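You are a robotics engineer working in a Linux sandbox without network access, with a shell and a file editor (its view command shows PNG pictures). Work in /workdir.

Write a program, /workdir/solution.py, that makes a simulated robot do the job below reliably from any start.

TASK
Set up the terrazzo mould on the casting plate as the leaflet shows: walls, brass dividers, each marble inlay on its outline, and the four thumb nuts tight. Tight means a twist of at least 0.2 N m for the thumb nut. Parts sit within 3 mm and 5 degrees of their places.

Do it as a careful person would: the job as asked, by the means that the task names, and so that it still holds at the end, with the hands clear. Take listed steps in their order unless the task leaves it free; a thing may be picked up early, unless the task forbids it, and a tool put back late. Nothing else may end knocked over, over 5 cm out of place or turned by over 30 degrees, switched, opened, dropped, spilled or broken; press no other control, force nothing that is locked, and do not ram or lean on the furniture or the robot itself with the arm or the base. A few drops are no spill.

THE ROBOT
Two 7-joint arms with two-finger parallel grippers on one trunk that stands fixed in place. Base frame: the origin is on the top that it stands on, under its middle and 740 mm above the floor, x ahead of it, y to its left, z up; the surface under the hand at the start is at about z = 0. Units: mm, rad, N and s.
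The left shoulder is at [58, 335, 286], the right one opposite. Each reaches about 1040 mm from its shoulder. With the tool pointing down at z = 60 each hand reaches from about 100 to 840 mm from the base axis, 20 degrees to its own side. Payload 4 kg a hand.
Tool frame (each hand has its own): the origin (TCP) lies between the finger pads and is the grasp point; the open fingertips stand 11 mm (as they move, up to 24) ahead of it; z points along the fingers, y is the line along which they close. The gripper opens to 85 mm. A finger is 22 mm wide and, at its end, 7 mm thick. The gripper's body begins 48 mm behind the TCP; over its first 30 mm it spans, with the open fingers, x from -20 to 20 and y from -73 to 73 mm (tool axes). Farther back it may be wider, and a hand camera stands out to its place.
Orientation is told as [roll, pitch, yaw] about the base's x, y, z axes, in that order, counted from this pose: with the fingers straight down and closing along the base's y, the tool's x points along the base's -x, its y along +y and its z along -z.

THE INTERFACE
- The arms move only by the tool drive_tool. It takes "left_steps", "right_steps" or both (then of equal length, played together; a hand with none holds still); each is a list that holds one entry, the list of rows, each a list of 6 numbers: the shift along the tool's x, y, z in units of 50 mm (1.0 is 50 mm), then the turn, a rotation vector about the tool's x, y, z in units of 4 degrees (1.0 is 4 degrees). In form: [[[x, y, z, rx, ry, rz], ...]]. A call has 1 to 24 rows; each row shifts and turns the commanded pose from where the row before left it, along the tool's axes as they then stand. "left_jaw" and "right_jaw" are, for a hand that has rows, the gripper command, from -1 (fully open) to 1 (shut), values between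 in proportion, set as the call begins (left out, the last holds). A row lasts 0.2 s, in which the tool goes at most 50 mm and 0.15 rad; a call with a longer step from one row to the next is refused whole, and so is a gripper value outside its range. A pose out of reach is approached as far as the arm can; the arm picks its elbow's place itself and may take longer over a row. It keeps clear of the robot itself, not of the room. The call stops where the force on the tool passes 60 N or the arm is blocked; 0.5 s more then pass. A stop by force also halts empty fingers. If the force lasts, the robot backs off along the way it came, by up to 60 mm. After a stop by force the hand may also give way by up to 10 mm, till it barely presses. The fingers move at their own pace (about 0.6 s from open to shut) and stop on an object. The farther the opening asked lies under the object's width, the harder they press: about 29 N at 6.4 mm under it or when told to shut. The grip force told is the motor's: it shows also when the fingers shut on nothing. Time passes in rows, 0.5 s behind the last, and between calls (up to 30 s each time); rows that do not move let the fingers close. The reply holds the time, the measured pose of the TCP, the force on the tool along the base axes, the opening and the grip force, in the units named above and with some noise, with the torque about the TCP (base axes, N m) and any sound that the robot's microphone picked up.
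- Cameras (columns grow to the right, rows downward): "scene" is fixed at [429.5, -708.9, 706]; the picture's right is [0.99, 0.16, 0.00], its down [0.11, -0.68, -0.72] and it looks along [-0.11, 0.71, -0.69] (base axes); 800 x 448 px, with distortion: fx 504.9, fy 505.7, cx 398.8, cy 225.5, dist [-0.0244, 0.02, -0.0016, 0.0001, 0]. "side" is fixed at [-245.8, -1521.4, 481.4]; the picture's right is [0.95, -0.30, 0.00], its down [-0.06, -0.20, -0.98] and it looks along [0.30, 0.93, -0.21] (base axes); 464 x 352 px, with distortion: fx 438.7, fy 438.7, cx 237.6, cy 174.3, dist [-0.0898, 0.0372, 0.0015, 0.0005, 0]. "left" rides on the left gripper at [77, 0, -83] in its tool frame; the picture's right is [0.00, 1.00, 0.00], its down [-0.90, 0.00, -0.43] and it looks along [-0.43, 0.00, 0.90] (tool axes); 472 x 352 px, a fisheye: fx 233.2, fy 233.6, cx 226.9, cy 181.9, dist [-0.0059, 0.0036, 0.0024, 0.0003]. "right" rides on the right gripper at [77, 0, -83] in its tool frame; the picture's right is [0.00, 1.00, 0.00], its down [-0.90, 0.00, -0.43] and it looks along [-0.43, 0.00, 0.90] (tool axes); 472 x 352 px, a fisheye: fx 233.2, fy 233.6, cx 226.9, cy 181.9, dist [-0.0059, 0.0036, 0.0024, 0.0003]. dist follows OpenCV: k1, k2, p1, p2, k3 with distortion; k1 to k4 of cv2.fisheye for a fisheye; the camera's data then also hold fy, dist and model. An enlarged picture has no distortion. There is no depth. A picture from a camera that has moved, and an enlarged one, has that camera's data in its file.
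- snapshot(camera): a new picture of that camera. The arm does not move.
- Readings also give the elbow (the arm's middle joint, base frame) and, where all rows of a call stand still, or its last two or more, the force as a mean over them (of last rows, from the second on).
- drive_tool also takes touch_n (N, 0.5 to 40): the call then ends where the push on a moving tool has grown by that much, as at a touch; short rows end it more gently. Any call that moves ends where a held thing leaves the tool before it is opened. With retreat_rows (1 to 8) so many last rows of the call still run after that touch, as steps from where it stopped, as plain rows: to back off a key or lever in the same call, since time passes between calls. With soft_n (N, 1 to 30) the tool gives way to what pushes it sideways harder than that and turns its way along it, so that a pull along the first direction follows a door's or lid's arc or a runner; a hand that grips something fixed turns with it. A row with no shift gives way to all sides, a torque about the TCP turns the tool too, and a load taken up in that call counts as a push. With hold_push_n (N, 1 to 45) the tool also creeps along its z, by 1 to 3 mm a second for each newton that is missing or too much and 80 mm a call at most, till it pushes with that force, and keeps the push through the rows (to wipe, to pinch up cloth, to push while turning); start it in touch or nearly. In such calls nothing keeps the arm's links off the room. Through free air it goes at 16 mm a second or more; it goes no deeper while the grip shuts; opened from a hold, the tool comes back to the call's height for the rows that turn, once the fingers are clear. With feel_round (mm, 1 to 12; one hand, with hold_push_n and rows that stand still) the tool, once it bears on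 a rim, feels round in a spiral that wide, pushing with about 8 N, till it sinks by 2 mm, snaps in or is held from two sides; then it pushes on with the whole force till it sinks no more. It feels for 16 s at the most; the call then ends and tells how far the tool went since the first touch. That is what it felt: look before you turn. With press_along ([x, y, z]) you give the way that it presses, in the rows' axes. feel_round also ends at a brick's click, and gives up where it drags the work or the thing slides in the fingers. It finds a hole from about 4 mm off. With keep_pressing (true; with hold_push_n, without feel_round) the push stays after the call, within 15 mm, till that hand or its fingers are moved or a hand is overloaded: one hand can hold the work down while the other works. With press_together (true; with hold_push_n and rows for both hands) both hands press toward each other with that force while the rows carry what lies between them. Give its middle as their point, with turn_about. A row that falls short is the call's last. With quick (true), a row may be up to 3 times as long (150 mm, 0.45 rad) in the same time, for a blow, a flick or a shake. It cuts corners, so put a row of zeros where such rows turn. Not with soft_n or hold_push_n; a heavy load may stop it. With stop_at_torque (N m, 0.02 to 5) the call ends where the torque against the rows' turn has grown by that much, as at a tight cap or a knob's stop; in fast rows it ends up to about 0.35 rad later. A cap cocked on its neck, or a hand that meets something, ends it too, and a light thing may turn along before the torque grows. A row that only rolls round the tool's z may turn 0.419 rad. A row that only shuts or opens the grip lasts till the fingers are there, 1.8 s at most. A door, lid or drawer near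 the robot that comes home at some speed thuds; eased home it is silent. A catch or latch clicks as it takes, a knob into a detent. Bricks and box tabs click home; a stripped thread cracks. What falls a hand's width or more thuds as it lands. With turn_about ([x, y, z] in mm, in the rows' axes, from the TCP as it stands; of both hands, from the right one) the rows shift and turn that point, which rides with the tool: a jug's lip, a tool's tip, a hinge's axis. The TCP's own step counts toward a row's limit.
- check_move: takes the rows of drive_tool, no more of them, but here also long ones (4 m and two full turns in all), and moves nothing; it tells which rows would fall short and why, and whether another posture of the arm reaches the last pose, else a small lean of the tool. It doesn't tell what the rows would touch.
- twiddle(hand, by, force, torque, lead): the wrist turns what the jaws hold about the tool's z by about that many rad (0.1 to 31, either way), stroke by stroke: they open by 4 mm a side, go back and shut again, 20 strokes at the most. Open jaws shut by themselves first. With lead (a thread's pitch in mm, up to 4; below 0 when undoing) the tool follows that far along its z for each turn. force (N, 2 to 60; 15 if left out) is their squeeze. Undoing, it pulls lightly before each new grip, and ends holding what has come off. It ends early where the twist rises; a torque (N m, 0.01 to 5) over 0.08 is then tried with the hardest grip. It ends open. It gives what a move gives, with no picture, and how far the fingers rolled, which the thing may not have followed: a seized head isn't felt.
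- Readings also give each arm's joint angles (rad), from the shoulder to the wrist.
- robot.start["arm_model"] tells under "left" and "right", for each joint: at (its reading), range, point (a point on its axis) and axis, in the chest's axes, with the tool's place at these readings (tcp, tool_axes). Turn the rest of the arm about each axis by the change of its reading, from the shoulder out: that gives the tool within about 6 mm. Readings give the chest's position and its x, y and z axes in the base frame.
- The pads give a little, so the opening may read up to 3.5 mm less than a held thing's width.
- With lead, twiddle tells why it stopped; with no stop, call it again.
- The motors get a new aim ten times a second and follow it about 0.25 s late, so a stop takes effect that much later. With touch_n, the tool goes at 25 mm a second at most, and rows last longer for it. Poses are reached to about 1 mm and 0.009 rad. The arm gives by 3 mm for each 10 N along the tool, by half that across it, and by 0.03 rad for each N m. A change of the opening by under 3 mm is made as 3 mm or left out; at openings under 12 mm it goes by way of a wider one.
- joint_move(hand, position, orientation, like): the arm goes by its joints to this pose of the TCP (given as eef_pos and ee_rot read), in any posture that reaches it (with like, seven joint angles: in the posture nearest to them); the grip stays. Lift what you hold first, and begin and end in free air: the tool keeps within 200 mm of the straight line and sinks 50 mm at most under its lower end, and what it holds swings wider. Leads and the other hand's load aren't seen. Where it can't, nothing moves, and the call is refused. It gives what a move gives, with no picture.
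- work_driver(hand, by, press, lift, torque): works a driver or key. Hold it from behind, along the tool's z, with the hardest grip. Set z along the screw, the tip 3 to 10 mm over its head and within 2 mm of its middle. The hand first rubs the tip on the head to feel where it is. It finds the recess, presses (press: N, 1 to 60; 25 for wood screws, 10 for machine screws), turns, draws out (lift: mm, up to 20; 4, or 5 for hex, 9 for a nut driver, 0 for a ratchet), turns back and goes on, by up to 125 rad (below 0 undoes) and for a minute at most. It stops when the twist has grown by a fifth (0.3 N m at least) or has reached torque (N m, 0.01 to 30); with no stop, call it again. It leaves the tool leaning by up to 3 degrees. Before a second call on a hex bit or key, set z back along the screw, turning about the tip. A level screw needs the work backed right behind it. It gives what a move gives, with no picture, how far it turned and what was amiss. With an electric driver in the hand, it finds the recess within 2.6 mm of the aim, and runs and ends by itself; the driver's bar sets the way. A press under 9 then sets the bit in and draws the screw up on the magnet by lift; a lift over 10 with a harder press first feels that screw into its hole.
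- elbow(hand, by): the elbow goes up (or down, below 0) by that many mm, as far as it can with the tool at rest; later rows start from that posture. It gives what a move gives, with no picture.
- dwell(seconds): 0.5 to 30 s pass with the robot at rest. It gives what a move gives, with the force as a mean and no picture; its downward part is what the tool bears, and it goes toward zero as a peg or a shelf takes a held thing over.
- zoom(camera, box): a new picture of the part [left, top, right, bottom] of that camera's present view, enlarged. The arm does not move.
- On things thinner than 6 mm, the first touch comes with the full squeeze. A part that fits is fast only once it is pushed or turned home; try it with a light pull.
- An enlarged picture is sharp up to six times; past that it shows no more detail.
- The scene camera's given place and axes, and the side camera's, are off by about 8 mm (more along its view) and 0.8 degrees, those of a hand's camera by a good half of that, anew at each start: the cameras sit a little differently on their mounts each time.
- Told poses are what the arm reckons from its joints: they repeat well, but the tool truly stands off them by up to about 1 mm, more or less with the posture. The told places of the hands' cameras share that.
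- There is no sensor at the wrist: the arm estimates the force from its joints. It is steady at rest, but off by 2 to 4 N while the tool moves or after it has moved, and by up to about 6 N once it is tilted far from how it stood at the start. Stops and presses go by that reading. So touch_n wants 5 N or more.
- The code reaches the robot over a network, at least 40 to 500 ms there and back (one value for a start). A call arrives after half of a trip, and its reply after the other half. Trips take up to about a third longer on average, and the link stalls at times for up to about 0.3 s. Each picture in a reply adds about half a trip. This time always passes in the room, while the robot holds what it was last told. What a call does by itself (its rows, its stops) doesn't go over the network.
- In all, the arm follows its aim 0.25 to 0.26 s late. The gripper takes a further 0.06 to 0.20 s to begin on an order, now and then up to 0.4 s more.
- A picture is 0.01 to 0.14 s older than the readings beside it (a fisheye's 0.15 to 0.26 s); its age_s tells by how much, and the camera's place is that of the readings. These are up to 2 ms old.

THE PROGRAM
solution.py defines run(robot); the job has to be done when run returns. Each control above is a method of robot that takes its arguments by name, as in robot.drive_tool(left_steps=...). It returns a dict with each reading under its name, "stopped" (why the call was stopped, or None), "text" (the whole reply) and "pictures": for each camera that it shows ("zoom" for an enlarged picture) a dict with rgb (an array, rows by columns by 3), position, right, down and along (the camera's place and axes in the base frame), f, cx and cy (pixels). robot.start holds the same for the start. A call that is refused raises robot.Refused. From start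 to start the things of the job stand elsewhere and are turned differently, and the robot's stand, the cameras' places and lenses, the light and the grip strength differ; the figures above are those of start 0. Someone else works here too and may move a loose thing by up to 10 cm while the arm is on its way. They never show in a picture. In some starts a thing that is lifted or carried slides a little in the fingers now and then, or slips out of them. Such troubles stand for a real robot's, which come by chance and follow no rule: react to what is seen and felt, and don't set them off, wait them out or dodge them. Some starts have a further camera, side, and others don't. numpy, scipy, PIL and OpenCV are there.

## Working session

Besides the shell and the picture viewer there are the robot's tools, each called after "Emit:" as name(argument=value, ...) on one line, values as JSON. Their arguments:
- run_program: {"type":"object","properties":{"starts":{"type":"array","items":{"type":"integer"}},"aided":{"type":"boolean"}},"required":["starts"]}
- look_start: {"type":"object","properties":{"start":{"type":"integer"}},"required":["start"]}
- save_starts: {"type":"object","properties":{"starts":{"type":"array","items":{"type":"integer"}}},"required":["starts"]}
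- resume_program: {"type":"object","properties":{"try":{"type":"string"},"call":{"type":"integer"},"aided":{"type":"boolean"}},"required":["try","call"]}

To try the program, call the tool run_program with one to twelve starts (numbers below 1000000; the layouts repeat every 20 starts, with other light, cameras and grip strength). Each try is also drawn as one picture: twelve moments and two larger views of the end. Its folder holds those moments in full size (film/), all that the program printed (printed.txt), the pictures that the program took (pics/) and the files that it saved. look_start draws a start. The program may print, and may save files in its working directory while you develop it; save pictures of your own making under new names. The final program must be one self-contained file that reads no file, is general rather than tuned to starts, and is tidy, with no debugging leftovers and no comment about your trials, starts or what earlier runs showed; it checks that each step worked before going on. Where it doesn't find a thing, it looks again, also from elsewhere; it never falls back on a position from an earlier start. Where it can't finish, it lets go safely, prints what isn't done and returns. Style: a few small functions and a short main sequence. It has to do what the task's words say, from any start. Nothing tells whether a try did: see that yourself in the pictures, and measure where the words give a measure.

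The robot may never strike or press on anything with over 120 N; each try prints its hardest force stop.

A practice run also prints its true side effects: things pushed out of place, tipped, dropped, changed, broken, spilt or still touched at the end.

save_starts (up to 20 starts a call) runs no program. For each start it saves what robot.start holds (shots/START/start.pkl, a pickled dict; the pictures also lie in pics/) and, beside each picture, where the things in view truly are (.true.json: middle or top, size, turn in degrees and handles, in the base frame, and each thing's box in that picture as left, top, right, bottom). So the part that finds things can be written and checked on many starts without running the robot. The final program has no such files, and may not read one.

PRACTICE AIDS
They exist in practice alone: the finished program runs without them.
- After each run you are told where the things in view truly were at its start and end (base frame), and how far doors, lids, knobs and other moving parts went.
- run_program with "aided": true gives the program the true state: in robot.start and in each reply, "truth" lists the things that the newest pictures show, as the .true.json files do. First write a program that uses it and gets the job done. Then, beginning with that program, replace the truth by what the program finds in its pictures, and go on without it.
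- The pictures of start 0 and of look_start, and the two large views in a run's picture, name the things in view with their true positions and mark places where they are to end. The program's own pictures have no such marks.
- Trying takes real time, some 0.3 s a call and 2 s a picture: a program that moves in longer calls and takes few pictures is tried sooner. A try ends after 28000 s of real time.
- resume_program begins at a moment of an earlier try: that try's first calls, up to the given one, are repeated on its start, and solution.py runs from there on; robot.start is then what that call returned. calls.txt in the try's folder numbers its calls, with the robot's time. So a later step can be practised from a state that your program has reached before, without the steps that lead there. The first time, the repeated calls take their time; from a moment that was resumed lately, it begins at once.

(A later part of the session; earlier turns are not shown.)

Emit:
run_program(starts=[10,11,12,13,14,15,16,17,18,19,2,7], aided=true)

```text
start 10: the program ran to its end; ended at 2186 s after 749 calls; force stops 0; side effects: none; picture: runs/013_start10/film.png
truly, at the start (base frame, mm): side wall middle [358.0, 111.0, 14.0], turned 9.0 degrees; end wall middle [90.0, 107.0, 14.0], turned -74.0 degrees; side wall middle [372.0, 379.0, 14.0], turned 0.0 degrees; end wall middle [670.0, 45.0, 14.0], turned 179.0 degrees; long divider middle [385.0, -380.0, 18.0], turned 0.0 degrees; short divider middle [385.0, -420.0, 18.0], turned 0.0 degrees; short divider middle [385.0, -460.0, 18.0], turned 0.0 degrees; short divider middle [385.0, -500.0, 18.0], turned 0.0 degrees; round inlay middle [225.0, -304.0, 12.0], turned -154.0 degrees; round inlay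 middle [251.0, -167.0, 12.0], turned -128.0 degrees; square inlay middle [517.0, -69.0, 12.0], turned -152.0 degrees; square inlay middle [508.0, -199.0, 12.0], turned 25.0 degrees; round inlay middle [268.0, 26.0, 12.0], turned -151.0 degrees; round inlay middle [189.0, -356.0, 12.0], turned 31.0 degrees; hexagon inlay middle [223.0, -107.0, 12.0], turned -169.0 degrees; hexagon inlay middle [101.0, -88.0, 12.0], turned -100.0 degrees
truly, at the end (base frame, mm): side wall middle [315.0, -151.0, 29.0], turned -90.0 degrees; end wall middle [385.0, -29.0, 29.0], turned -180.0 degrees; side wall middle [456.0, -151.0, 29.0], turned 90.0 degrees; end wall middle [385.0, -272.0, 29.0], turned 0.0 degrees; long divider middle [385.0, -151.0, 27.0], turned -90.0 degrees; short divider middle [385.0, -150.0, 27.0], turned 0.0 degrees; short divider middle [385.0, -93.0, 27.0], turned 0.0 degrees; short divider middle [385.0, -209.0, 27.0], turned 0.0 degrees; round inlay middle [357.0, -65.0, 27.0], turned -154.0 degrees; round inlay middle [415.0, -239.0, 27.0], turned -173.0 degrees; square inlay middle [415.0, -179.0, 27.0], turned -45.0 degrees; square inlay middle [356.0, -121.0, 27.0], turned 137.0 degrees; round inlay middle [414.0, -121.0, 27.0], turned -135.0 degrees; round inlay middle [357.0, -180.0, 27.0], turned -13.0 degrees; hexagon inlay middle [356.0, -238.0, 27.0], turned -90.0 degrees; hexagon inlay middle [414.0, -64.0, 27.0], turned -90.0 degrees

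start 11: the program ran to its end; ended at 2002 s after 860 calls; force stops 0; side effects: none; picture: runs/013_start11/film.png
truly, at the start (base frame, mm): side wall middle [385.0, 25.0, 14.0], turned 180.0 degrees; end wall middle [160.0, 211.0, 14.0], turned 75.0 degrees; side wall middle [248.0, 93.0, 14.0], turned 0.0 degrees; end wall middle [303.0, 258.0, 14.0], turned 91.0 degrees; long divider middle [299.0, -374.0, 12.0], turned -2.0 degrees; short divider middle [385.0, -470.0, 18.0], turned 0.0 degrees; short divider middle [385.0, -510.0, 18.0], turned 0.0 degrees; short divider middle [385.0, -550.0, 18.0], turned 0.0 degrees; round inlay middle [161.0, -163.0, 12.0], turned -138.0 degrees; round inlay middle [31.0, -90.0, 12.0], turned 162.0 degrees; square inlay middle [279.0, -421.0, 12.0], turned 99.0 degrees; square inlay middle [187.0, -550.0, 12.0], turned 16.0 degrees; round inlay middle [266.0, -200.0, 12.0], turned -168.0 degrees; round inlay middle [513.0, -111.0, 12.0], turned -137.0 degrees; hexagon inlay middle [231.0, -249.0, 12.0], turned -179.0 degrees; hexagon inlay middle [229.0, -102.0, 12.0], turned -90.0 degrees
truly, at the end (base frame, mm): side wall middle [456.0, -200.0, 29.0], turned 90.0 degrees; end wall middle [385.0, -321.0, 29.0], turned 0.0 degrees; side wall middle [315.0, -200.0, 29.0], turned -90.0 degrees; end wall middle [386.0, -79.0, 29.0], turned 180.0 degrees; long divider middle [385.0, -200.0, 27.0], turned -90.0 degrees; short divider middle [385.0, -200.0, 27.0], turned 1.0 degrees; short divider middle [385.0, -258.0, 27.0], turned 0.0 degrees; short divider middle [385.0, -142.0, 27.0], turned -180.0 degrees; round inlay middle [414.0, -287.0, 27.0], turned -138.0 degrees; round inlay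 middle [356.0, -113.0, 27.0], turned 117.0 degrees; square inlay middle [357.0, -172.0, 27.0], turned -46.0 degrees; square inlay middle [415.0, -229.0, 27.0], turned 44.0 degrees; round inlay middle [356.0, -229.0, 27.0], turned 56.0 degrees; round inlay middle [414.0, -170.0, 27.0], turned -106.0 degrees; hexagon inlay middle [356.0, -287.0, 27.0], turned -90.0 degrees; hexagon inlay middle [413.0, -113.0, 27.0], turned 150.0 degrees

start 12: the program ran to its end; ended at 1802 s after 775 calls; force stops 0; side effects: none; picture: runs/013_start12/film.png
truly, at the start (base frame, mm): side wall middle [396.0, 106.0, 14.0], turned -175.0 degrees; end wall middle [150.0, 188.0, 14.0], turned 37.0 degrees; side wall middle [378.0, 175.0, 14.0], turned -179.0 degrees; end wall middle [366.0, 396.0, 14.0], turned -63.0 degrees; long divider middle [385.0, -330.0, 18.0], turned 0.0 degrees; short divider middle [385.0, -370.0, 18.0], turned 0.0 degrees; short divider middle [385.0, -410.0, 18.0], turned 0.0 degrees; short divider middle [385.0, -450.0, 18.0], turned 0.0 degrees; round inlay middle [287.0, -387.0, 12.0], turned -76.0 degrees; round inlay middle [145.0, 14.0, 12.0], turned 115.0 degrees; square inlay middle [220.0, -312.0, 12.0], turned 73.0 degrees; square inlay middle [93.0, -227.0, 12.0], turned -106.0 degrees; round inlay middle [226.0, -47.0, 12.0], turned 129.0 degrees; round inlay middle [204.0, -103.0, 12.0], turned -147.0 degrees; hexagon inlay middle [188.0, 310.0, 12.0], turned 88.0 degrees; hexagon inlay middle [513.0, -186.0, 12.0], turned -143.0 degrees
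truly, at the end (base frame, mm): side wall middle [315.0, -100.0, 29.0], turned -90.0 degrees; end wall middle [386.0, -221.0, 29.0], turned 0.0 degrees; side wall middle [455.0, -100.0, 29.0], turned 90.0 degrees; end wall middle [385.0, 21.0, 29.0], turned 180.0 degrees; long divider middle [385.0, -100.0, 27.0], turned -90.0 degrees; short divider middle [385.0, -100.0, 27.0], turned 0.0 degrees; short divider middle [385.0, -42.0, 27.0], turned 0.0 degrees; short divider middle [385.0, -158.0, 27.0], turned 0.0 degrees; round inlay middle [356.0, -14.0, 27.0], turned -166.0 degrees; round inlay middle [414.0, -187.0, 27.0], turned 71.0 degrees; square inlay middle [415.0, -129.0, 27.0], turned 45.0 degrees; square inlay middle [356.0, -71.0, 27.0], turned -45.0 degrees; round inlay middle [414.0, -71.0, 27.0], turned 174.0 degrees; round inlay middle [357.0, -130.0, 27.0], turned 169.0 degrees; hexagon inlay middle [356.0, -186.0, 27.0], turned 150.0 degrees; hexagon inlay middle [414.0, -14.0, 27.0], turned -30.0 degrees

start 13: the program ran to its end; ended at 1986 s after 903 calls; force stops 0; side effects: none; picture: runs/013_start13/film.png
truly, at the start (base frame, mm): side wall middle [385.0, 125.0, 14.0], turned -180.0 degrees; end wall middle [435.0, 239.0, 14.0], turned 17.0 degrees; side wall middle [378.0, 177.0, 14.0], turned -176.0 degrees; end wall middle [370.0, 326.0, 14.0], turned -147.0 degrees; long divider middle [385.0, -330.0, 18.0], turned 0.0 degrees; short divider middle [385.0, -370.0, 18.0], turned 0.0 degrees; short divider middle [385.0, -410.0, 18.0], turned 0.0 degrees; short divider middle [385.0, -450.0, 18.0], turned 0.0 degrees; round inlay middle [135.0, -10.0, 12.0], turned -132.0 degrees; round inlay middle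 [184.0, -146.0, 12.0], turned 135.0 degrees; square inlay middle [217.0, 22.0, 12.0], turned -174.0 degrees; square inlay middle [135.0, -319.0, 12.0], turned 77.0 degrees; round inlay middle [290.0, -449.0, 12.0], turned -2.0 degrees; round inlay middle [129.0, -106.0, 12.0], turned -176.0 degrees; hexagon inlay middle [78.0, 121.0, 12.0], turned -62.0 degrees; hexagon inlay middle [301.0, -284.0, 12.0], turned 33.0 degrees
truly, at the end (base frame, mm): side wall middle [315.0, -99.0, 29.0], turned -90.0 degrees; end wall middle [385.0, 21.0, 29.0], turned 180.0 degrees; side wall middle [456.0, -100.0, 29.0], turned 90.0 degrees; end wall middle [385.0, -221.0, 29.0], turned 0.0 degrees; long divider middle [385.0, -99.0, 27.0], turned -90.0 degrees; short divider middle [385.0, -42.0, 27.0], turned 0.0 degrees; short divider middle [386.0, -99.0, 27.0], turned 0.0 degrees; short divider middle [385.0, -157.0, 27.0], turned 0.0 degrees; round inlay middle [415.0, -187.0, 27.0], turned -177.0 degrees; round inlay middle [356.0, -14.0, 27.0], turned -1.0 degrees; square inlay middle [414.0, -129.0, 27.0], turned -44.0 degrees; square inlay middle [356.0, -71.0, 27.0], turned -136.0 degrees; round inlay middle [357.0, -128.0, 27.0], turned 132.0 degrees; round inlay middle [416.0, -72.0, 27.0], turned -131.0 degrees; hexagon inlay middle [415.0, -13.0, 27.0], turned 30.0 degrees; hexagon inlay middle [356.0, -187.0, 27.0], turned 29.0 degrees

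start 14: the program ran to its end; ended at 2170 s after 864 calls; force stops 0; side effects: none; picture: runs/013_start14/film.png
truly, at the start (base frame, mm): side wall middle [380.0, 25.0, 14.0], turned 180.0 degrees; end wall middle [362.0, 174.0, 14.0], turned -162.0 degrees; side wall middle [400.0, 99.0, 14.0], turned 176.0 degrees; end wall middle [173.0, 159.0, 14.0], turned 34.0 degrees; long divider middle [385.0, -430.0, 18.0], turned 0.0 degrees; short divider middle [385.0, -470.0, 18.0], turned 0.0 degrees; short divider middle [385.0, -510.0, 18.0], turned 0.0 degrees; short divider middle [385.0, -550.0, 18.0], turned 0.0 degrees; round inlay middle [301.0, -400.0, 12.0], turned -2.0 degrees; round inlay middle [178.0, -136.0, 12.0], turned -116.0 degrees; square inlay middle [186.0, -209.0, 12.0], turned -105.0 degrees; square inlay middle [246.0, -313.0, 12.0], turned 36.0 degrees; round inlay middle [363.0, -393.0, 12.0], turned 112.0 degrees; round inlay middle [140.0, -32.0, 12.0], turned -30.0 degrees; hexagon inlay middle [193.0, -375.0, 12.0], turned 10.0 degrees; hexagon inlay middle [92.0, -445.0, 12.0], turned 95.0 degrees
truly, at the end (base frame, mm): side wall middle [315.0, -200.0, 29.0], turned -90.0 degrees; end wall middle [385.0, -321.0, 29.0], turned 0.0 degrees; side wall middle [455.0, -200.0, 29.0], turned 90.0 degrees; end wall middle [385.0, -79.0, 29.0], turned -180.0 degrees; long divider middle [385.0, -200.0, 27.0], turned -90.0 degrees; short divider middle [385.0, -142.0, 27.0], turned 0.0 degrees; short divider middle [385.0, -258.0, 27.0], turned 0.0 degrees; short divider middle [385.0, -200.0, 27.0], turned -180.0 degrees; round inlay middle [356.0, -113.0, 27.0], turned -99.0 degrees; round inlay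 middle [416.0, -286.0, 27.0], turned -32.0 degrees; square inlay middle [416.0, -230.0, 27.0], turned 45.0 degrees; square inlay middle [357.0, -172.0, 27.0], turned -46.0 degrees; round inlay middle [414.0, -171.0, 27.0], turned 172.0 degrees; round inlay middle [357.0, -228.0, 27.0], turned -104.0 degrees; hexagon inlay middle [414.0, -113.0, 27.0], turned 29.0 degrees; hexagon inlay middle [356.0, -287.0, 27.0], turned -90.0 degrees

start 15: the program ran to its end; ended at 1603 s after 830 calls; force stops 0; side effects: none; picture: runs/013_start15/film.png
truly, at the start (base frame, mm): side wall middle [285.0, 225.0, 14.0], turned 180.0 degrees; end wall middle [346.0, 446.0, 14.0], turned 79.0 degrees; side wall middle [309.0, 315.0, 14.0], turned -4.0 degrees; end wall middle [231.0, 497.0, 14.0], turned -24.0 degrees; long divider middle [285.0, -230.0, 18.0], turned 0.0 degrees; short divider middle [285.0, -270.0, 18.0], turned 0.0 degrees; short divider middle [285.0, -310.0, 18.0], turned 0.0 degrees; short divider middle [285.0, -350.0, 18.0], turned 0.0 degrees; round inlay middle [180.0, -194.0, 12.0], turned 173.0 degrees; round inlay middle [121.0, -138.0, 12.0], turned 67.0 degrees; square inlay middle [105.0, -251.0, 12.0], turned 100.0 degrees; square inlay middle [392.0, -186.0, 12.0], turned 30.0 degrees; round inlay middle [276.0, -189.0, 12.0], turned 136.0 degrees; round inlay middle [116.0, 33.0, 12.0], turned 61.0 degrees; hexagon inlay middle [55.0, -151.0, 12.0], turned -40.0 degrees; hexagon inlay middle [166.0, 157.0, 12.0], turned -52.0 degrees
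truly, at the end (base frame, mm): side wall middle [215.0, 0.0, 29.0], turned -90.0 degrees; end wall middle [286.0, -121.0, 29.0], turned 0.0 degrees; side wall middle [355.0, 0.0, 29.0], turned 90.0 degrees; end wall middle [285.0, 121.0, 29.0], turned -180.0 degrees; long divider middle [286.0, 0.0, 27.0], turned -90.0 degrees; short divider middle [285.0, 57.0, 27.0], turned 0.0 degrees; short divider middle [286.0, 0.0, 27.0], turned 0.0 degrees; short divider middle [286.0, -58.0, 27.0], turned -180.0 degrees; round inlay middle [256.0, 86.0, 27.0], turned 33.0 degrees; round inlay middle [314.0, -87.0, 27.0], turned 157.0 degrees; square inlay middle [257.0, 29.0, 27.0], turned 44.0 degrees; square inlay middle [314.0, -29.0, 27.0], turned -136.0 degrees; round inlay middle [315.0, 29.0, 27.0], turned -89.0 degrees; round inlay middle [256.0, -29.0, 27.0], turned -89.0 degrees; hexagon inlay middle [256.0, -87.0, 27.0], turned -150.0 degrees; hexagon inlay middle [314.0, 87.0, 27.0], turned -150.0 degrees

start 16: the program ran to its end; ended at 1011 s after 705 calls; force stops 0; side effects: none; picture: runs/013_start16/film.png
truly, at the start (base frame, mm): side wall middle [387.0, 255.0, 14.0], turned 176.0 degrees; end wall middle [475.0, 527.0, 14.0], turned -150.0 degrees; side wall middle [164.0, 300.0, 14.0], turned -87.0 degrees; end wall middle [288.0, 354.0, 14.0], turned 43.0 degrees; long divider middle [416.0, -169.0, 12.0], turned -1.0 degrees; short divider middle [385.0, -270.0, 18.0], turned 0.0 degrees; short divider middle [385.0, -310.0, 18.0], turned 0.0 degrees; short divider middle [385.0, -350.0, 18.0], turned 0.0 degrees; round inlay middle [286.0, -312.0, 12.0], turned 48.0 degrees; round inlay middle [259.0, -113.0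, 12.0], turned 20.0 degrees; square inlay middle [116.0, -69.0, 12.0], turned -116.0 degrees; square inlay middle [466.0, -237.0, 12.0], turned -180.0 degrees; round inlay middle [230.0, 161.0, 12.0], turned 74.0 degrees; round inlay middle [83.0, -197.0, 12.0], turned -83.0 degrees; hexagon inlay middle [148.0, -136.0, 12.0], turned 167.0 degrees; hexagon inlay middle [505.0, -39.0, 12.0], turned -6.0 degrees
truly, at the end (base frame, mm): side wall middle [314.0, 0.0, 29.0], turned -90.0 degrees; end wall middle [384.0, -122.0, 29.0], turned 0.0 degrees; side wall middle [455.0, 0.0, 29.0], turned 90.0 degrees; end wall middle [385.0, 120.0, 29.0], turned 180.0 degrees; long divider middle [384.0, 0.0, 27.0], turned 90.0 degrees; short divider middle [384.0, 0.0, 27.0], turned 0.0 degrees; short divider middle [385.0, -58.0, 27.0], turned 0.0 degrees; short divider middle [385.0, 57.0, 27.0], turned 180.0 degrees; round inlay middle [286.0, -312.0, 12.0], turned 48.0 degrees; round inlay middle [259.0, -113.0, 12.0], turned 20.0 degrees; square inlay middle [116.0, -69.0, 12.0], turned -116.0 degrees; square inlay middle [466.0, -237.0, 12.0], turned -180.0 degrees; round inlay middle [230.0, 161.0, 12.0], turned 74.0 degrees; round inlay middle [83.0, -197.0, 12.0], turned -83.0 degrees; hexagon inlay middle [414.0, 87.0, 27.0], turned 30.0 degrees; hexagon inlay middle [519.0, -8.0, 13.0], turned 9.0 degrees

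start 17: the program ran to its end; ended at 1806 s after 710 calls; force stops 0; side effects: none; picture: runs/013_start17/film.png
truly, at the start (base frame, mm): side wall middle [372.0, 151.0, 14.0], turned 173.0 degrees; end wall middle [155.0, 142.0, 14.0], turned -131.0 degrees; side wall middle [336.0, 251.0, 14.0], turned -180.0 degrees; end wall middle [308.0, 316.0, 14.0], turned -25.0 degrees; long divider middle [383.0, -245.0, 12.0], turned -2.0 degrees; short divider middle [385.0, -320.0, 18.0], turned 0.0 degrees; short divider middle [385.0, -360.0, 18.0], turned 0.0 degrees; short divider middle [385.0, -400.0, 18.0], turned 0.0 degrees; round inlay middle [227.0, -234.0, 12.0], turned -104.0 degrees; round inlay middle [272.0, -52.0, 12.0], turned 58.0 degrees; square inlay middle [186.0, -18.0, 12.0], turned -93.0 degrees; square inlay middle [372.0, -513.0, 12.0], turned 24.0 degrees; round inlay middle [287.0, -307.0, 12.0], turned 14.0 degrees; round inlay middle [259.0, 47.0, 12.0], turned -74.0 degrees; hexagon inlay middle [159.0, -231.0, 12.0], turned -47.0 degrees; hexagon inlay middle [218.0, -120.0, 12.0], turned -12.0 degrees
truly, at the end (base frame, mm): side wall middle [314.0, -50.0, 29.0], turned -90.0 degrees; end wall middle [385.0, 71.0, 29.0], turned 180.0 degrees; side wall middle [456.0, -50.0, 29.0], turned 90.0 degrees; end wall middle [385.0, -172.0, 29.0], turned 0.0 degrees; long divider middle [385.0, -50.0, 27.0], turned -90.0 degrees; short divider middle [385.0, 8.0, 27.0], turned 0.0 degrees; short divider middle [385.0, -50.0, 27.0], turned 0.0 degrees; short divider middle [385.0, -108.0, 27.0], turned 0.0 degrees; round inlay middle [415.0, -136.0, 27.0], turned -58.0 degrees; round inlay middle [357.0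, 36.0, 27.0], turned 12.0 degrees; square inlay middle [415.0, -80.0, 27.0], turned -46.0 degrees; square inlay middle [356.0, -21.0, 27.0], turned 134.0 degrees; round inlay middle [355.0, -79.0, 27.0], turned -77.0 degrees; round inlay middle [415.0, -22.0, 27.0], turned 46.0 degrees; hexagon inlay middle [356.0, -138.0, 27.0], turned -150.0 degrees; hexagon inlay middle [414.0, 36.0, 27.0], turned -151.0 degrees

start 18: the program ran to its end; ended at 702 s after 702 calls; force stops 0; side effects: none; picture: runs/013_start18/film.png
truly, at the start (base frame, mm): side wall middle [371.0, 76.0, 14.0], turned 178.0 degrees; end wall middle [219.0, 208.0, 14.0], turned 100.0 degrees; side wall middle [458.0, 155.0, 14.0], turned -175.0 degrees; end wall middle [514.0, 252.0, 14.0], turned 2.0 degrees; long divider middle [332.0, -335.0, 12.0], turned -3.0 degrees; short divider middle [385.0, -420.0, 18.0], turned 0.0 degrees; short divider middle [385.0, -460.0, 18.0], turned 0.0 degrees; short divider middle [385.0, -500.0, 18.0], turned 0.0 degrees; round inlay middle [220.0, -419.0, 12.0], turned 97.0 degrees; round inlay middle [179.0, -237.0, 12.0], turned 176.0 degrees; square inlay middle [156.0, -152.0, 12.0], turned -3.0 degrees; square inlay middle [259.0, -158.0, 12.0], turned 26.0 degrees; round inlay middle [509.0, -329.0, 12.0], turned 83.0 degrees; round inlay middle [178.0, -330.0, 12.0], turned 177.0 degrees; hexagon inlay middle [175.0, 95.0, 12.0], turned 49.0 degrees; hexagon inlay middle [153.0, 21.0, 12.0], turned 71.0 degrees
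truly, at the end (base frame, mm): side wall middle [315.0, -150.0, 29.0], turned -90.0 degrees; end wall middle [385.0, -271.0, 29.0], turned 0.0 degrees; side wall middle [455.0, -150.0, 29.0], turned 90.0 degrees; end wall middle [386.0, -30.0, 29.0], turned 180.0 degrees; long divider middle [385.0, -150.0, 27.0], turned -90.0 degrees; short divider middle [386.0, -209.0, 27.0], turned 0.0 degrees; short divider middle [386.0, -92.0, 27.0], turned 0.0 degrees; short divider middle [385.0, -150.0, 27.0], turned 0.0 degrees; round inlay middle [220.0, -419.0, 12.0], turned 97.0 degrees; round inlay middle [179.0, -237.0, 12.0], turned 176.0 degrees; square inlay middle [156.0, -152.0, 12.0], turned -3.0 degrees; square inlay middle [259.0, -158.0, 12.0], turned 26.0 degrees; round inlay middle [416.0, -122.0, 27.0], turned -67.0 degrees; round inlay middle [178.0, -330.0, 12.0], turned 177.0 degrees; hexagon inlay middle [356.0, -238.0, 27.0], turned 150.0 degrees; hexagon inlay middle [414.0, -63.0, 27.0], turned -29.0 degrees

start 19: the program ran to its end; ended at 1919 s after 793 calls; force stops 0; side effects: none; picture: runs/013_start19/film.png
truly, at the start (base frame, mm): side wall middle [335.0, 175.0, 14.0], turned -180.0 degrees; end wall middle [346.0, 138.0, 14.0], turned 2.0 degrees; side wall middle [357.0, 248.0, 14.0], turned 175.0 degrees; end wall middle [644.0, 299.0, 14.0], turned -65.0 degrees; long divider middle [335.0, -280.0, 18.0], turned 0.0 degrees; short divider middle [335.0, -320.0, 18.0], turned 0.0 degrees; short divider middle [335.0, -360.0, 18.0], turned 0.0 degrees; short divider middle [335.0, -400.0, 18.0], turned 0.0 degrees; round inlay middle [177.0, -119.0, 12.0], turned -16.0 degrees; round inlay middle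 [160.0, 90.0, 12.0], turned -85.0 degrees; square inlay middle [214.0, 345.0, 12.0], turned -36.0 degrees; square inlay middle [165.0, -41.0, 12.0], turned -98.0 degrees; round inlay middle [276.0, -239.0, 12.0], turned 63.0 degrees; round inlay middle [61.0, -241.0, 12.0], turned 155.0 degrees; hexagon inlay middle [72.0, -163.0, 12.0], turned 1.0 degrees; hexagon inlay middle [208.0, -397.0, 12.0], turned 62.0 degrees
truly, at the end (base frame, mm): side wall middle [406.0, -50.0, 29.0], turned 90.0 degrees; end wall middle [336.0, 71.0, 29.0], turned -180.0 degrees; side wall middle [265.0, -51.0, 29.0], turned -90.0 degrees; end wall middle [336.0, -171.0, 29.0], turned 1.0 degrees; long divider middle [336.0, -51.0, 27.0], turned 90.0 degrees; short divider middle [336.0, -50.0, 27.0], turned 0.0 degrees; short divider middle [335.0, -109.0, 27.0], turned 1.0 degrees; short divider middle [336.0, 7.0, 27.0], turned 180.0 degrees; round inlay middle [308.0, 35.0, 27.0], turned -147.0 degrees; round inlay middle [365.0, -137.0, 27.0], turned -81.0 degrees; square inlay middle [307.0, -21.0, 27.0], turned -136.0 degrees; square inlay middle [365.0, -80.0, 27.0], turned -45.0 degrees; round inlay middle [366.0, -21.0, 27.0], turned -162.0 degrees; round inlay middle [307.0, -80.0, 27.0], turned -26.0 degrees; hexagon inlay middle [365.0, 36.0, 27.0], turned -90.0 degrees; hexagon inlay middle [307.0, -137.0, 27.0], turned 29.0 degrees

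start 2: the program ran to its end; ended at 2210 s after 812 calls; force stops 0; side effects: none; picture: runs/013_start2/film.png
truly, at the start (base frame, mm): side wall middle [354.0, 13.0, 14.0], turned -177.0 degrees; end wall middle [254.0, 160.0, 14.0], turned -161.0 degrees; side wall middle [345.0, 96.0, 14.0], turned -178.0 degrees; end wall middle [410.0, 342.0, 14.0], turned 63.0 degrees; long divider middle [385.0, -430.0, 18.0], turned 0.0 degrees; short divider middle [385.0, -470.0, 18.0], turned 0.0 degrees; short divider middle [385.0, -510.0, 18.0], turned 0.0 degrees; short divider middle [385.0, -550.0, 18.0], turned 0.0 degrees; round inlay middle [477.0, -393.0, 12.0], turned -109.0 degrees; round inlay middle [194.0, -158.0, 12.0], turned -114.0 degrees; square inlay middle [149.0, -426.0, 12.0], turned 139.0 degrees; square inlay middle [239.0, -310.0, 12.0], turned -79.0 degrees; round inlay middle [339.0, -384.0, 12.0], turned 126.0 degrees; round inlay middle [111.0, -247.0, 12.0], turned -92.0 degrees; hexagon inlay middle [142.0, -19.0, 12.0], turned -18.0 degrees; hexagon inlay middle [49.0, -431.0, 12.0], turned 7.0 degrees
truly, at the end (base frame, mm): side wall middle [316.0, -200.0, 29.0], turned -90.0 degrees; end wall middle [386.0, -321.0, 29.0], turned 0.0 degrees; side wall middle [456.0, -200.0, 29.0], turned 90.0 degrees; end wall middle [385.0, -79.0, 29.0], turned 180.0 degrees; long divider middle [386.0, -200.0, 27.0], turned -90.0 degrees; short divider middle [386.0, -259.0, 27.0], turned 0.0 degrees; short divider middle [385.0, -200.0, 27.0], turned 0.0 degrees; short divider middle [385.0, -142.0, 27.0], turned 0.0 degrees; round inlay middle [416.0, -288.0, 27.0], turned 130.0 degrees; round inlay middle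 [358.0, -114.0, 27.0], turned -158.0 degrees; square inlay middle [356.0, -172.0, 27.0], turned 46.0 degrees; square inlay middle [415.0, -230.0, 27.0], turned 45.0 degrees; round inlay middle [416.0, -172.0, 27.0], turned -10.0 degrees; round inlay middle [356.0, -230.0, 27.0], turned 89.0 degrees; hexagon inlay middle [414.0, -113.0, 27.0], turned -150.0 degrees; hexagon inlay middle [357.0, -287.0, 27.0], turned -150.0 degrees

start 7: the program ran to its end; ended at 1905 s after 816 calls; force stops 0; side effects: none; picture: runs/013_start7/film.png
truly, at the start (base frame, mm): side wall middle [385.0, 25.0, 14.0], turned 180.0 degrees; end wall middle [540.0, 294.0, 14.0], turned -101.0 degrees; side wall middle [469.0, 84.0, 14.0], turned -174.0 degrees; end wall middle [412.0, 298.0, 14.0], turned 59.0 degrees; long divider middle [284.0, -374.0, 12.0], turned -2.0 degrees; short divider middle [385.0, -470.0, 18.0], turned 0.0 degrees; short divider middle [385.0, -510.0, 18.0], turned 0.0 degrees; short divider middle [385.0, -550.0, 18.0], turned 0.0 degrees; round inlay middle [159.0, -316.0, 12.0], turned 74.0 degrees; round inlay middle [116.0, 62.0, 12.0], turned 57.0 degrees; square inlay middle [261.0, -152.0, 12.0], turned 160.0 degrees; square inlay middle [132.0, -474.0, 12.0], turned -67.0 degrees; round inlay middle [229.0, -310.0, 12.0], turned 61.0 degrees; round inlay middle [441.0, -394.0, 12.0], turned -119.0 degrees; hexagon inlay middle [264.0, -57.0, 12.0], turned 111.0 degrees; hexagon inlay middle [242.0, -490.0, 12.0], turned -73.0 degrees
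truly, at the end (base frame, mm): side wall middle [456.0, -200.0, 29.0], turned 90.0 degrees; end wall middle [386.0, -80.0, 29.0], turned 180.0 degrees; side wall middle [315.0, -200.0, 29.0], turned -90.0 degrees; end wall middle [385.0, -321.0, 29.0], turned 0.0 degrees; long divider middle [385.0, -200.0, 27.0], turned -90.0 degrees; short divider middle [386.0, -143.0, 27.0], turned 0.0 degrees; short divider middle [385.0, -258.0, 27.0], turned 0.0 degrees; short divider middle [386.0, -200.0, 27.0], turned 180.0 degrees; round inlay middle [356.0, -114.0, 27.0], turned -105.0 degrees; round inlay middle [415.0, -286.0, 27.0], turned 87.0 degrees; square inlay middle [415.0, -230.0, 27.0], turned -45.0 degrees; square inlay middle [356.0, -172.0, 27.0], turned -136.0 degrees; round inlay middle [357.0, -230.0, 27.0], turned -75.0 degrees; round inlay middle [415.0, -172.0, 27.0], turned 122.0 degrees; hexagon inlay middle [416.0, -113.0, 27.0], turned 30.0 degrees; hexagon inlay middle [356.0, -287.0, 27.0], turned 89.0 degrees
```

```bash
cd /workdir && cat > rep.sh <<'E'
#!/bin/bash
# troubles per try
for d in runs/$1_start*; do echo "== ${d#runs/} $(grep -c ^PUT $d/log.txt) puts, $(grep -c set_down $d/log.txt) setdowns; $(tail -1 $d/log.txt)"; grep -E '^  !!|LOOK_FOR|GAVE|TRUTH|Error' $d/log.txt | cut -c1-150 | sed 's/^ *//' | tr '\n' ';' | cut -c1-${2:-700}; echo; done
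E
chmod +x rep.sh; ./rep.sh 013
```

```text
== 013_start10 20 puts, 1 setdowns; END real 2929 cpu 148 calls 749 pics 182
!! the fingers met something on the way to the end wall call 157;LOOK_FOR end wall None;!! the end wall isn't where it was call 216;LOOK_FOR end wall [ 99.22 111.91  -0.  ];!! the black hexagon inlay isn't where it was call 400;LOOK_FOR black hexagon inlay [ 223.19 -107.32    0.  ];

== 013_start11 20 puts, 4 setdowns; END real 2920 cpu 133 calls 860 pics 204
!! the black hexagon inlay isn't where it was call 335;LOOK_FOR black hexagon inlay [ 230.15 -249.11   -0.  ];!! the red square inlay is off its place call 564;!! the thumb nut slipped out call 825;LOOK_FOR thumb nut [597.67 215.98  31.  ];

== 013_start12 20 puts, 2 setdowns; END real 2655 cpu 96 calls 775 pics 197

== 013_start13 20 puts, 2 setdowns; END real 2857 cpu 102 calls 903 pics 214
!! the end wall doesn't go in call 194;!! the end wall is off its place call 259;!! the fingers missed the red square inlay call 595;!! the fingers missed the red square inlay call 616;

== 013_start14 20 puts, 6 setdowns; END real 2949 cpu 131 calls 864 pics 207
LOOK_FOR end wall None;!! the end wall isn't where it was call 183;LOOK_FOR end wall [180.22 150.69   0.  ];!! the green round inlay slipped out call 617;LOOK_FOR green round inlay [ 200.49 -199.39   40.62];

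== 013_start15 18 puts, 1 setdowns; END real 2276 cpu 126 calls 830 pics 215
!! the short divider slipped out call 295;LOOK_FOR short divider [ 421.65 -347.1    29.26];!! the green round inlay slipped out call 568;LOOK_FOR green round inlay [ 159.93 -101.77   54.2 ];!! the arm fell short call 664;!! the thumb nut slipped out call 689;LOOK_FOR thumb nut [-24.35 229.63 306.6 ];!! the thumb nut slipped out call 706;LOOK_FOR thumb nut [ 99.14 177.67  31.2 ];!! the thumb nut isn't where it was call 729;LOOK_FOR thumb nut [ 90.32 195.61   0.  ];!! the thumb nut isn't where it was call 743;LOOK_FOR thumb nut [ 90.57 195.15   0.  ];!! the thumb nut isn't where it was call 765;LOOK_FOR thumb nut [ 90.54 195.42   0.  ];!! the thumb nut isn't where it was call 779;LOOK_FOR thum

== 013_start16 10 puts, 0 setdowns; END real 1551 cpu 121 calls 705 pics 203
!! the side wall isn't where it was call 109;LOOK_FOR side wall [165.49 299.56   0.  ];!! the end wall isn't where it was call 187;LOOK_FOR end wall [288.1  353.93  -0.  ];!! the end wall isn't where it was call 196;LOOK_FOR end wall [288.   353.75  -0.  ];!! the end wall isn't where it was call 205;LOOK_FOR end wall [287.9  353.64  -0.  ];!! the end wall isn't where it was call 214;LOOK_FOR end wall [288.15 353.9   -0.  ];!! the end wall isn't where it was call 223;LOOK_FOR end wall [287.79 353.69  -0.  ];!! the end wall isn't where it was call 232;LOOK_FOR end wall [288.14 353.85  -0.  ];!! the end wall isn't where it was call 241;LOOK_FOR end wall [288.36 353.88  -0.  ];!! the end wall is

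== 013_start17 20 puts, 0 setdowns; END real 2643 cpu 93 calls 710 pics 186
!! the green round inlay isn't where it was call 521;LOOK_FOR green round inlay [271.29 -52.42  -0.  ];!! the green round inlay isn't where it was call 540;LOOK_FOR green round inlay [271.5  -52.96  -0.  ];

== 013_start18 12 puts, 0 setdowns; END real 1623 cpu 86 calls 702 pics 119
!! the short divider slipped out call 325;LOOK_FOR short divider [ 384.94 -420.04   38.46];!! the black hexagon inlay isn't where it was call 401;LOOK_FOR black hexagon inlay [175.41  95.01   0.  ];!! no way to take a blue round inlay call 486;!! no way to take a blue round inlay call 510;!! no way to take a blue round inlay call 534;!! no way to take a blue round inlay call 558;!! no way to take a blue round inlay call 582;!! no way to take a blue round inlay call 606;!! no way to take a blue round inlay call 630;!! no way to take a blue round inlay call 654;!! no way to take a blue round inlay call 678;!! no way to take a blue round inlay call 702;GAVE UP no way to take a blue round inlay;

== 013_start19 20 puts, 2 setdowns; END real 2729 cpu 102 calls 793 pics 186
!! the side wall isn't where it was call 72;LOOK_FOR side wall [357.32 248.24   0.  ];

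== 013_start2 20 puts, 3 setdowns; END real 2932 cpu 97 calls 812 pics 194

== 013_start7 20 puts, 4 setdowns; END real 2781 cpu 103 calls 816 pics 200
!! the thumb nut isn't where it was call 639;LOOK_FOR thumb nut [201.35  16.5   -0.  ];!! the thumb nut isn't where it was call 649;LOOK_FOR thumb nut [201.37  16.51  -0.  ];!! the thumb nut isn't where it was call 659;LOOK_FOR thumb nut [201.52  16.82  -0.  ];
```

```bash
cd /workdir && cat > ctx.sh <<'E'
#!/bin/bash
# ctx.sh TAG pattern before after [nth]
f=runs/${1/_/_start}/log.txt; n=$(grep -n -E "$2" $f | sed -n "${5:-1}p" | cut -d: -f1); sed -n "$((n-$3)),$((n+$4))p" $f | sed -E "s/\{'stopped.*//; s/the held thing left the tool/LEFT/; s/-0\.0/0/g; s/\.0([], ])/\1/g; s/, / /g; s/^ +/ /" | cut -c1-${W:-170}
E
chmod +x ctx.sh; for t in 013_11 013_14 013_18; do echo "== $t"; ./ctx.sh $t "slipped out" 5 9 | grep -v settled; done; for i in 1 2 3 4; do echo "== 15/$i"; ./ctx.sh 013_15 "slipped out" 5 9 $i| grep -v settled; done
```

```text
== 013_11
 #822 l 1 {'left_jaw': 1.0} t1774 [601.8 224.2 29.9] F [-1.2 -0.1 -1.2] g 27.5   
 fit [823] thumb nut 0.82 [601.4 224 0 -0.1 0 0.1] d [-0.1 -0.2 0 0 0 0] 
 #824 l 5  t1775 [601.8 224.1 60.2] F [-1.9 -1.1 -1.9] g 25.5   
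 #825 l 15  t1776 [598.1 216.2 60.9] F [-2.4 -0.3 -1.8] g 0  STOP in row 1 (left hand): LEFT 
 !! the thumb nut slipped out call 825
 recover
 #826 l 11  t1779 [597.4 215.6 115.3] F [-0.1 -0.3 -2.9] g 0   
 LOOK_FOR thumb nut [597.67 215.98  31.  ]
 #827 l 5  t1780 [597.9 216.4 219.9] F [-1 -0.2 -2] g 0   
 #828 l 1 {'left_jaw': -1.0} t1782 [597.9 216.4 219.5] F [-0.9 -0.1 -1.9] g 85.3   
 find thumb nut 1 [(0.91 [603.3 229.7 0 0])]
 approach
 plan left c0.8 off0 d13 p0 r0 o43  [603.3 229.7 0 0 0 0]
 #832 l 1 {'left_jaw': -0.18} t1784 [597.9 216.3 219.5] F [-1 -0.4 -2.1] g 50.3   
== 013_14
 #614 r 1 {'right_jaw': 1.0} t1059 [303.8 -402.5 34.1] F [-0.9 -1.8 1.3] g 26   
 fit [615] green round inlay 0.46 [300.4 -399.4 0 0 0 -44.9] d [0 -0.2 0 0 0 0] TRUE [0.8 0 0] yaw -0 tilt 0
 #616 r 5  t1061 [303.5 -402.7 58.9] F [-0.7 0 -0.2] g 26   
 set_down
 #617 r 14  t1067 [205.2 -199.3 74.7] F [0.2 -1 1.1] g 0  STOP in row 14 (right hand): LEFT 
 !! the green round inlay slipped out call 617
 recover
 #618 r 8  t1069 [205 -199.2 114.1] F [-1.5 0.2 1.1] g 0   
 LOOK_FOR green round inlay [ 200.49 -199.39   40.62]
 #619 r 8  t1072 [280.7 -199.8 220.7] F [0.3 -0.8 1.4] g 0   
 #620 r 1 {'right_jaw': -1.0} t1074 [280.6 -199.9 220.5] F [0.3 -0.8 1.4] g 85.1   
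 find green round inlay 1 [(0.76 [203.8 -198.2 0 0])]
 approach
 #623 r 15  t1079 [269.3 -570 318.6] F [1.9 0.3 0.5] g 85.1   
 plan left c3.2 off0 d18 p0 r0 o41  [203.8 -198.2 0 0 0 0]
== 013_18
 #322 r 2  t506 [404.6 -420.4 36.2] F [1.8 0.7 0.2] g 18   
 #323 r 1 {'right_jaw': 1.0} t508 [404.6 -420.4 36.1] F [1.8 1 0.3] g 2.9   
 fit [324] short divider 0.79 [384.7 -420.5 6 -0.1 0 -0.1] d [0 -0.1 0 0 0 -0.1] TRUE [0.3 0.5 0] yaw 0 tilt 0
 #325 r 5  t509 [404.8 -419.9 68.6] F [1.6 -0.2 0.4] g 0  STOP in row 5 (right hand): LEFT 
 !! the short divider slipped out call 325
 recover
 #326 r 9  t511 [404.5 -420.1 115.4] F [1.4 0.9 0.8] g 0   
 LOOK_FOR short divider [ 384.94 -420.04   38.46]
 #327 r 5  t513 [384.6 -420.2 219.7] F [1.5 0.8 0.7] g 0   
 #328 r 1 {'right_jaw': -1.0} t514 [384.7 -420.2 219.5] F [1.4 0.7 0.6] g 85.3   
 find short divider 1 [(0.97 [384.9 -419.9 6 179.4])]
 approach
 plan right c1.5 off20 d18 p0 r0 o18  [384.9 -419.9 6 0 0 179.4]
 #332 r 1 {'right_jaw': -0.18} t519 [384.7 -420.2 219.6] F [1.4 0.9 0.6] g 50.4   
== 15/1
 #292 r 1 {'right_jaw': 1.0} t534 [323.5 -350.3 46.5] F [1.1 -1.7 -0.1] g 2.7   
 fit [293] short divider 0.85 [283.9 -350.9 6 -0.1 0 0] d [0 -0.5 0 0 0 0.1] TRUE [1.1 0.8 0] yaw -0 tilt 1
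 #294 r 4  t536 [323.6 -350.8 68.1] F [0.4 0 -1.8] g 2.7   
 #295 r 24  t538 [460.9 -340.6 69.6] F [-0.1 -1.4 -1.3] g 0  STOP in row 7 (right hand): LEFT 
 !! the short divider slipped out call 295
 recover
 #296 r 9  t541 [460.9 -340.3 115.3] F [0 -1 -1] g 0   
 LOOK_FOR short divider [ 421.65 -347.1    29.26]
 #297 r 5  t543 [421.3 -347.2 219.7] F [-0.1 -0.2 -1.2] g 0   
 #298 r 1 {'right_jaw': -1.0} t544 [421.4 -347.2 219.4] F [-0.1 -0.3 -1.2] g 85.2   
 find short divider 1 [(0.97 [412.9 -359.4 0 179.7])]
 find thumb nut 1 []
 approach
 plan right c0.9 off20 d18 p0 r0 o18  [412.9 -359.4 0 0 0 179.7]
== 15/2
 #565 l 1 {'left_jaw': 1.0} t978 [180.2 -194 30.2] F [0.9 -1.6 -1] g 25.5   
 fit [566] green round inlay 0.58 [180.4 -193.9 0 -0.1 0 45.3] d [-0.1 0 0 0 0 0] TRUE [-0.3 0.2 0] yaw -0 tilt 0
 #567 l 5  t980 [180.1 -194 60] F [0.5 -2.4 -1.8] g 25.5   
 #568 l 24  t982 [159.7 -101.7 84.4] F [2.1 -1.9 -2.1] g 0  STOP in row 5 (left hand): LEFT 
 !! the green round inlay slipped out call 568
 recover
 #569 l 7  t984 [159.9 -101.6 115.2] F [1.1 -2.7 -1.9] g 0   
 LOOK_FOR green round inlay [ 159.93 -101.77   54.2 ]
 #570 l 5  t986 [159.1 -101.5 220.3] F [0 -2.2 -1.2] g 0   
 #571 l 1 {'left_jaw': -1.0} t988 [159.1 -101.5 220] F [0 -1.8 -1.7] g 84.9   
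 find green round inlay 1 [(0.83 [150.3 -197.4 0 0])]
 find thumb nut 1 []
 approach
 plan left c3.1 off0 d18 p0 r0 o41  [150.3 -197.4 0 0 0 0]
== 15/3
 #686 r 1 {'right_jaw': 1.0} t1331 [-27.2 231 29] F [0.7 -0.1 -1] g 27.6   
 fit [687] thumb nut 0.70 [-26.6 230.8 0 -0.1 0 104.9] d [0 -0.5 0 0 0 0] 
 #688 r 5  t1333 [-27.2 230.8 59.4] F [0.9 -0.1 -1.6] g 27.6   
 #689 r 24  t1336 [-24.9 229.8 335.6] F [0.7 -1.5 -0.5] g 0  STOP in row 10 (right hand): LEFT {'right hand out of reach approached as far as the arm can': 'row 10 (row 1
 !! the thumb nut slipped out call 689
 recover
 LOOK_FOR thumb nut [-24.35 229.63 306.6 ]
 #690 r 21  t1341 [-25.4 229.7 220.1] F [2.3 -0.2 -0.5] g 0   
 #691 r 1 {'right_jaw': -1.0} t1343 [-25.4 229.8 220.4] F [2.3 -0.2 -0.5] g 85.2   
 find thumb nut 2 [(0.72 [99.3 176.7 0 0])]
 approach
 plan right c0.8 off0 d13 p0 r0 o43  [99.3 176.7 0 0 0 0]
 #695 r 1 {'right_jaw': -0.18} t1346 [-25.1 229.8 220.3] F [1.2 -1.4 -0.2] g 50.4   
 #696 r 8  t1349 [99.7 175.3 88.2] F [0.6 -0.4 -0.9] g 50.4   
== 15/4
 #703 r 12 {'touch_n': 7.0} t1357 [99 177.4 29.5] F [0.6 -1.1 -0.2] g 43.2   
 #704 r 1 {'right_jaw': 1.0} t1359 [99 177.6 29.8] F [0.5 -1 -0.1] g 27.3   
 fit [705] thumb nut 0.67 [98.6 178 0 -0.1 0 -150] d [-0.2 -0.4 0 0 0 0] 
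 #706 r 5  t1362 [99.5 177.3 61] F [0.8 -0.6 -0.5] g 0  STOP in row 5 (right hand): LEFT 
 !! the thumb nut slipped out call 706
 recover
 #707 r 10  t1364 [99.5 177.3 115.6] F [1 -1 -1.3] g 0   
 LOOK_FOR thumb nut [ 99.14 177.67  31.2 ]
 #708 r 5  t1366 [98.6 177.6 219.7] F [1 0.1 0.2] g 0   
 #709 r 1 {'right_jaw': -1.0} t1368 [98.6 177.5 219.3] F [1 0.1 0.3] g 85.2   
 find thumb nut 2 []
 #712 r 24  t1375 [90.8 68 219.4] F [0.8 0 -1.1] g 85.2   
 #713 r 11  t1378 [99.2 177.1 219.3] F [0.6 0.1 0.3] g 85.2   
 #714 r 1 {'right_jaw': -1.0} t1379 [99.2 176.9 219.5] F [0.6 0 0.5] g 85.2   
```

```bash
cd /workdir && for f in runs/013_start*; do grep -B1 -E "!! the .* isn't where it was" $f/log.txt | grep -E "fit \[" | sed -E "s/-0\.0/0/g; s/\.0([], ])/\1/g; s/, / /g; s/^ +//" | cut -c1-140 | sed "s/^/${f#*start} /" | awk 'NR<=3 || NR%4==0'; done; grep -E '^  !!|GAVE' runs/013_start16/log.txt | tail -12 | cut -c1-100;  grep -E '^  !!|GAVE' runs/013_start15/log.txt | tail -4 | cut -c1-100
```

```text
10 fit [216] end wall 0.48 [99.3 111.8 0 0 0 -73.4] d [-1 0.2 0 0 0 0.1] TRUE [2 -10.3 0] yaw -1 tilt 0
10 fit [400] black hexagon inlay 0.05 [221.9 -108.3 0 0 0 13.2] d [-1.4 -0.7 0 0 0 1.9] TRUE [35 52.7 0] yaw -7 tilt 0
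11 fit [335] black hexagon inlay 0.03 [227.9 -247.2 0 0 0 2.8] d [-2.3 1.9 0 0 0 2.5] TRUE [-62.9 -18.7 0] yaw 7 tilt 0
14 fit [183] end wall 0.37 [180.2 150.7 0 0 0 -146] d [6.6 1.7 0 0 0 0.3] TRUE [1.4 -10.9 0] yaw -180 tilt 0
15 fit [729] thumb nut 0.28 [90.3 195.6 0 0 0 0] d [-2.1 -0.9 0 0 0 0] 
15 fit [743] thumb nut 0.28 [90.6 195.1 0 0 0 0] d [-3.2 -1.4 0 0 0 0] 
15 fit [765] thumb nut 0.31 [90.5 195.4 0 0 0 0] d [-2.7 -1.1 0 0 0 0] 
15 fit [779] thumb nut 0.28 [90.4 195.3 0 0 0 0] d [-4 -0.1 0 0 0 0] 
16 fit [109] side wall 0.08 [167.9 297.4 0 0 0 -87.2] d [2.2 2.4 0 0 0 0.2] TRUE [-57.2 49.9 0] yaw -3 tilt 0
16 fit [187] end wall 0.69 [288.1 353.9 0 0 0 -137.7] d [1 -0.5 0 0 0 -0.2] TRUE [0 -0.1 0] yaw -179 tilt 0
16 fit [196] end wall 0.71 [288 353.8 0 0 0 -137.7] d [0.5 0.1 0 0 0 0] TRUE [-0.1 -0.2 0] yaw -179 tilt 0
16 fit [205] end wall 0.72 [287.9 353.7 0 0 0 -137.7] d [0.9 -0.1 0 0 0 0] TRUE [-0.3 -0.2 0] yaw -179 tilt 0
16 fit [241] end wall 0.69 [288.4 353.9 0 0 0 -137.7] d [-0.2 0.1 0 0 0 0] TRUE [0.2 -0.3 0] yaw -179 tilt 0
16 fit [507] black hexagon inlay 0.37 [518.3 -6.8 0 0 0 25.9] d [-1.6 3.3 0 0 0 -14.6] TRUE [0.1 -1.4 1] yaw -17 tilt 90
16 fit [583] black hexagon inlay 0.29 [519.1 -9.7 0 0 0 15.5] d [4.2 -1.3 0 0 0 -12.6] TRUE [0.4 1.6 1] yaw -6 tilt 90
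16 fit [679] black hexagon inlay 0.28 [518.8 -9.7 0 0 0 15.5] d [3.9 -1.4 0 0 0 -13.7] TRUE [0.6 1.6 1] yaw -6 tilt 90
17 fit [521] green round inlay 0.36 [271.3 -53.1 0 -0.1 0 -0.1] d [-0.3 -0.2 0 0 0 0] TRUE [0.7 0.1 0] yaw 0 tilt 0
17 fit [540] green round inlay 0.33 [271.7 -53.1 0 0.2 0 0.3] d [-0.2 0 0 0 0 0] TRUE [0.3 0.2 0] yaw -0 tilt 0
18 fit [401] black hexagon inlay 0.02 [177.8 96.3 0 0 0 -10.8] d [2.1 1.7 0 0 0 -0.2] TRUE [59.8 29.4 0] yaw 6 tilt 0
19 fit [72] side wall 0.12 [354.6 247 0 0 0 176.3] d [2.6 1.5 0 0 0 1.1] TRUE [-59.5 15.2 0] yaw -1 tilt 0
7 fit [639] thumb nut 0.88 [201.3 16.5 0 0 0 0] d [0.3 -0.9 0 0 0 0] 
7 fit [649] thumb nut 0.84 [201.4 16.5 0 0 0 0] d [0 -0.3 0 0 0 0] 
7 fit [659] thumb nut 0.87 [201.5 16.8 0 0 0 0] d [-0.3 0.2 0 0 0 0] 
  !! the black hexagon inlay isn't where it was call 449
  !! the black hexagon inlay isn't where it was call 507
  !! the black hexagon inlay isn't where it was call 524
  !! the black hexagon inlay isn't where it was call 546
  !! the black hexagon inlay isn't where it was call 560
  !! the black hexagon inlay isn't where it was call 583
  !! the black hexagon inlay isn't where it was call 609
  !! the black hexagon inlay isn't where it was call 631
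  !! the black hexagon inlay isn't where it was call 657
  !! the black hexagon inlay isn't where it was call 679
  !! the black hexagon inlay isn't where it was call 705
GAVE UP the black hexagon inlay isn't where it was
  !! the thumb nut isn't where it was call 789
  !! the thumb nut slipped out call 810
  !! the thumb nut isn't where it was call 830
GAVE UP the thumb nut isn't where it was
```

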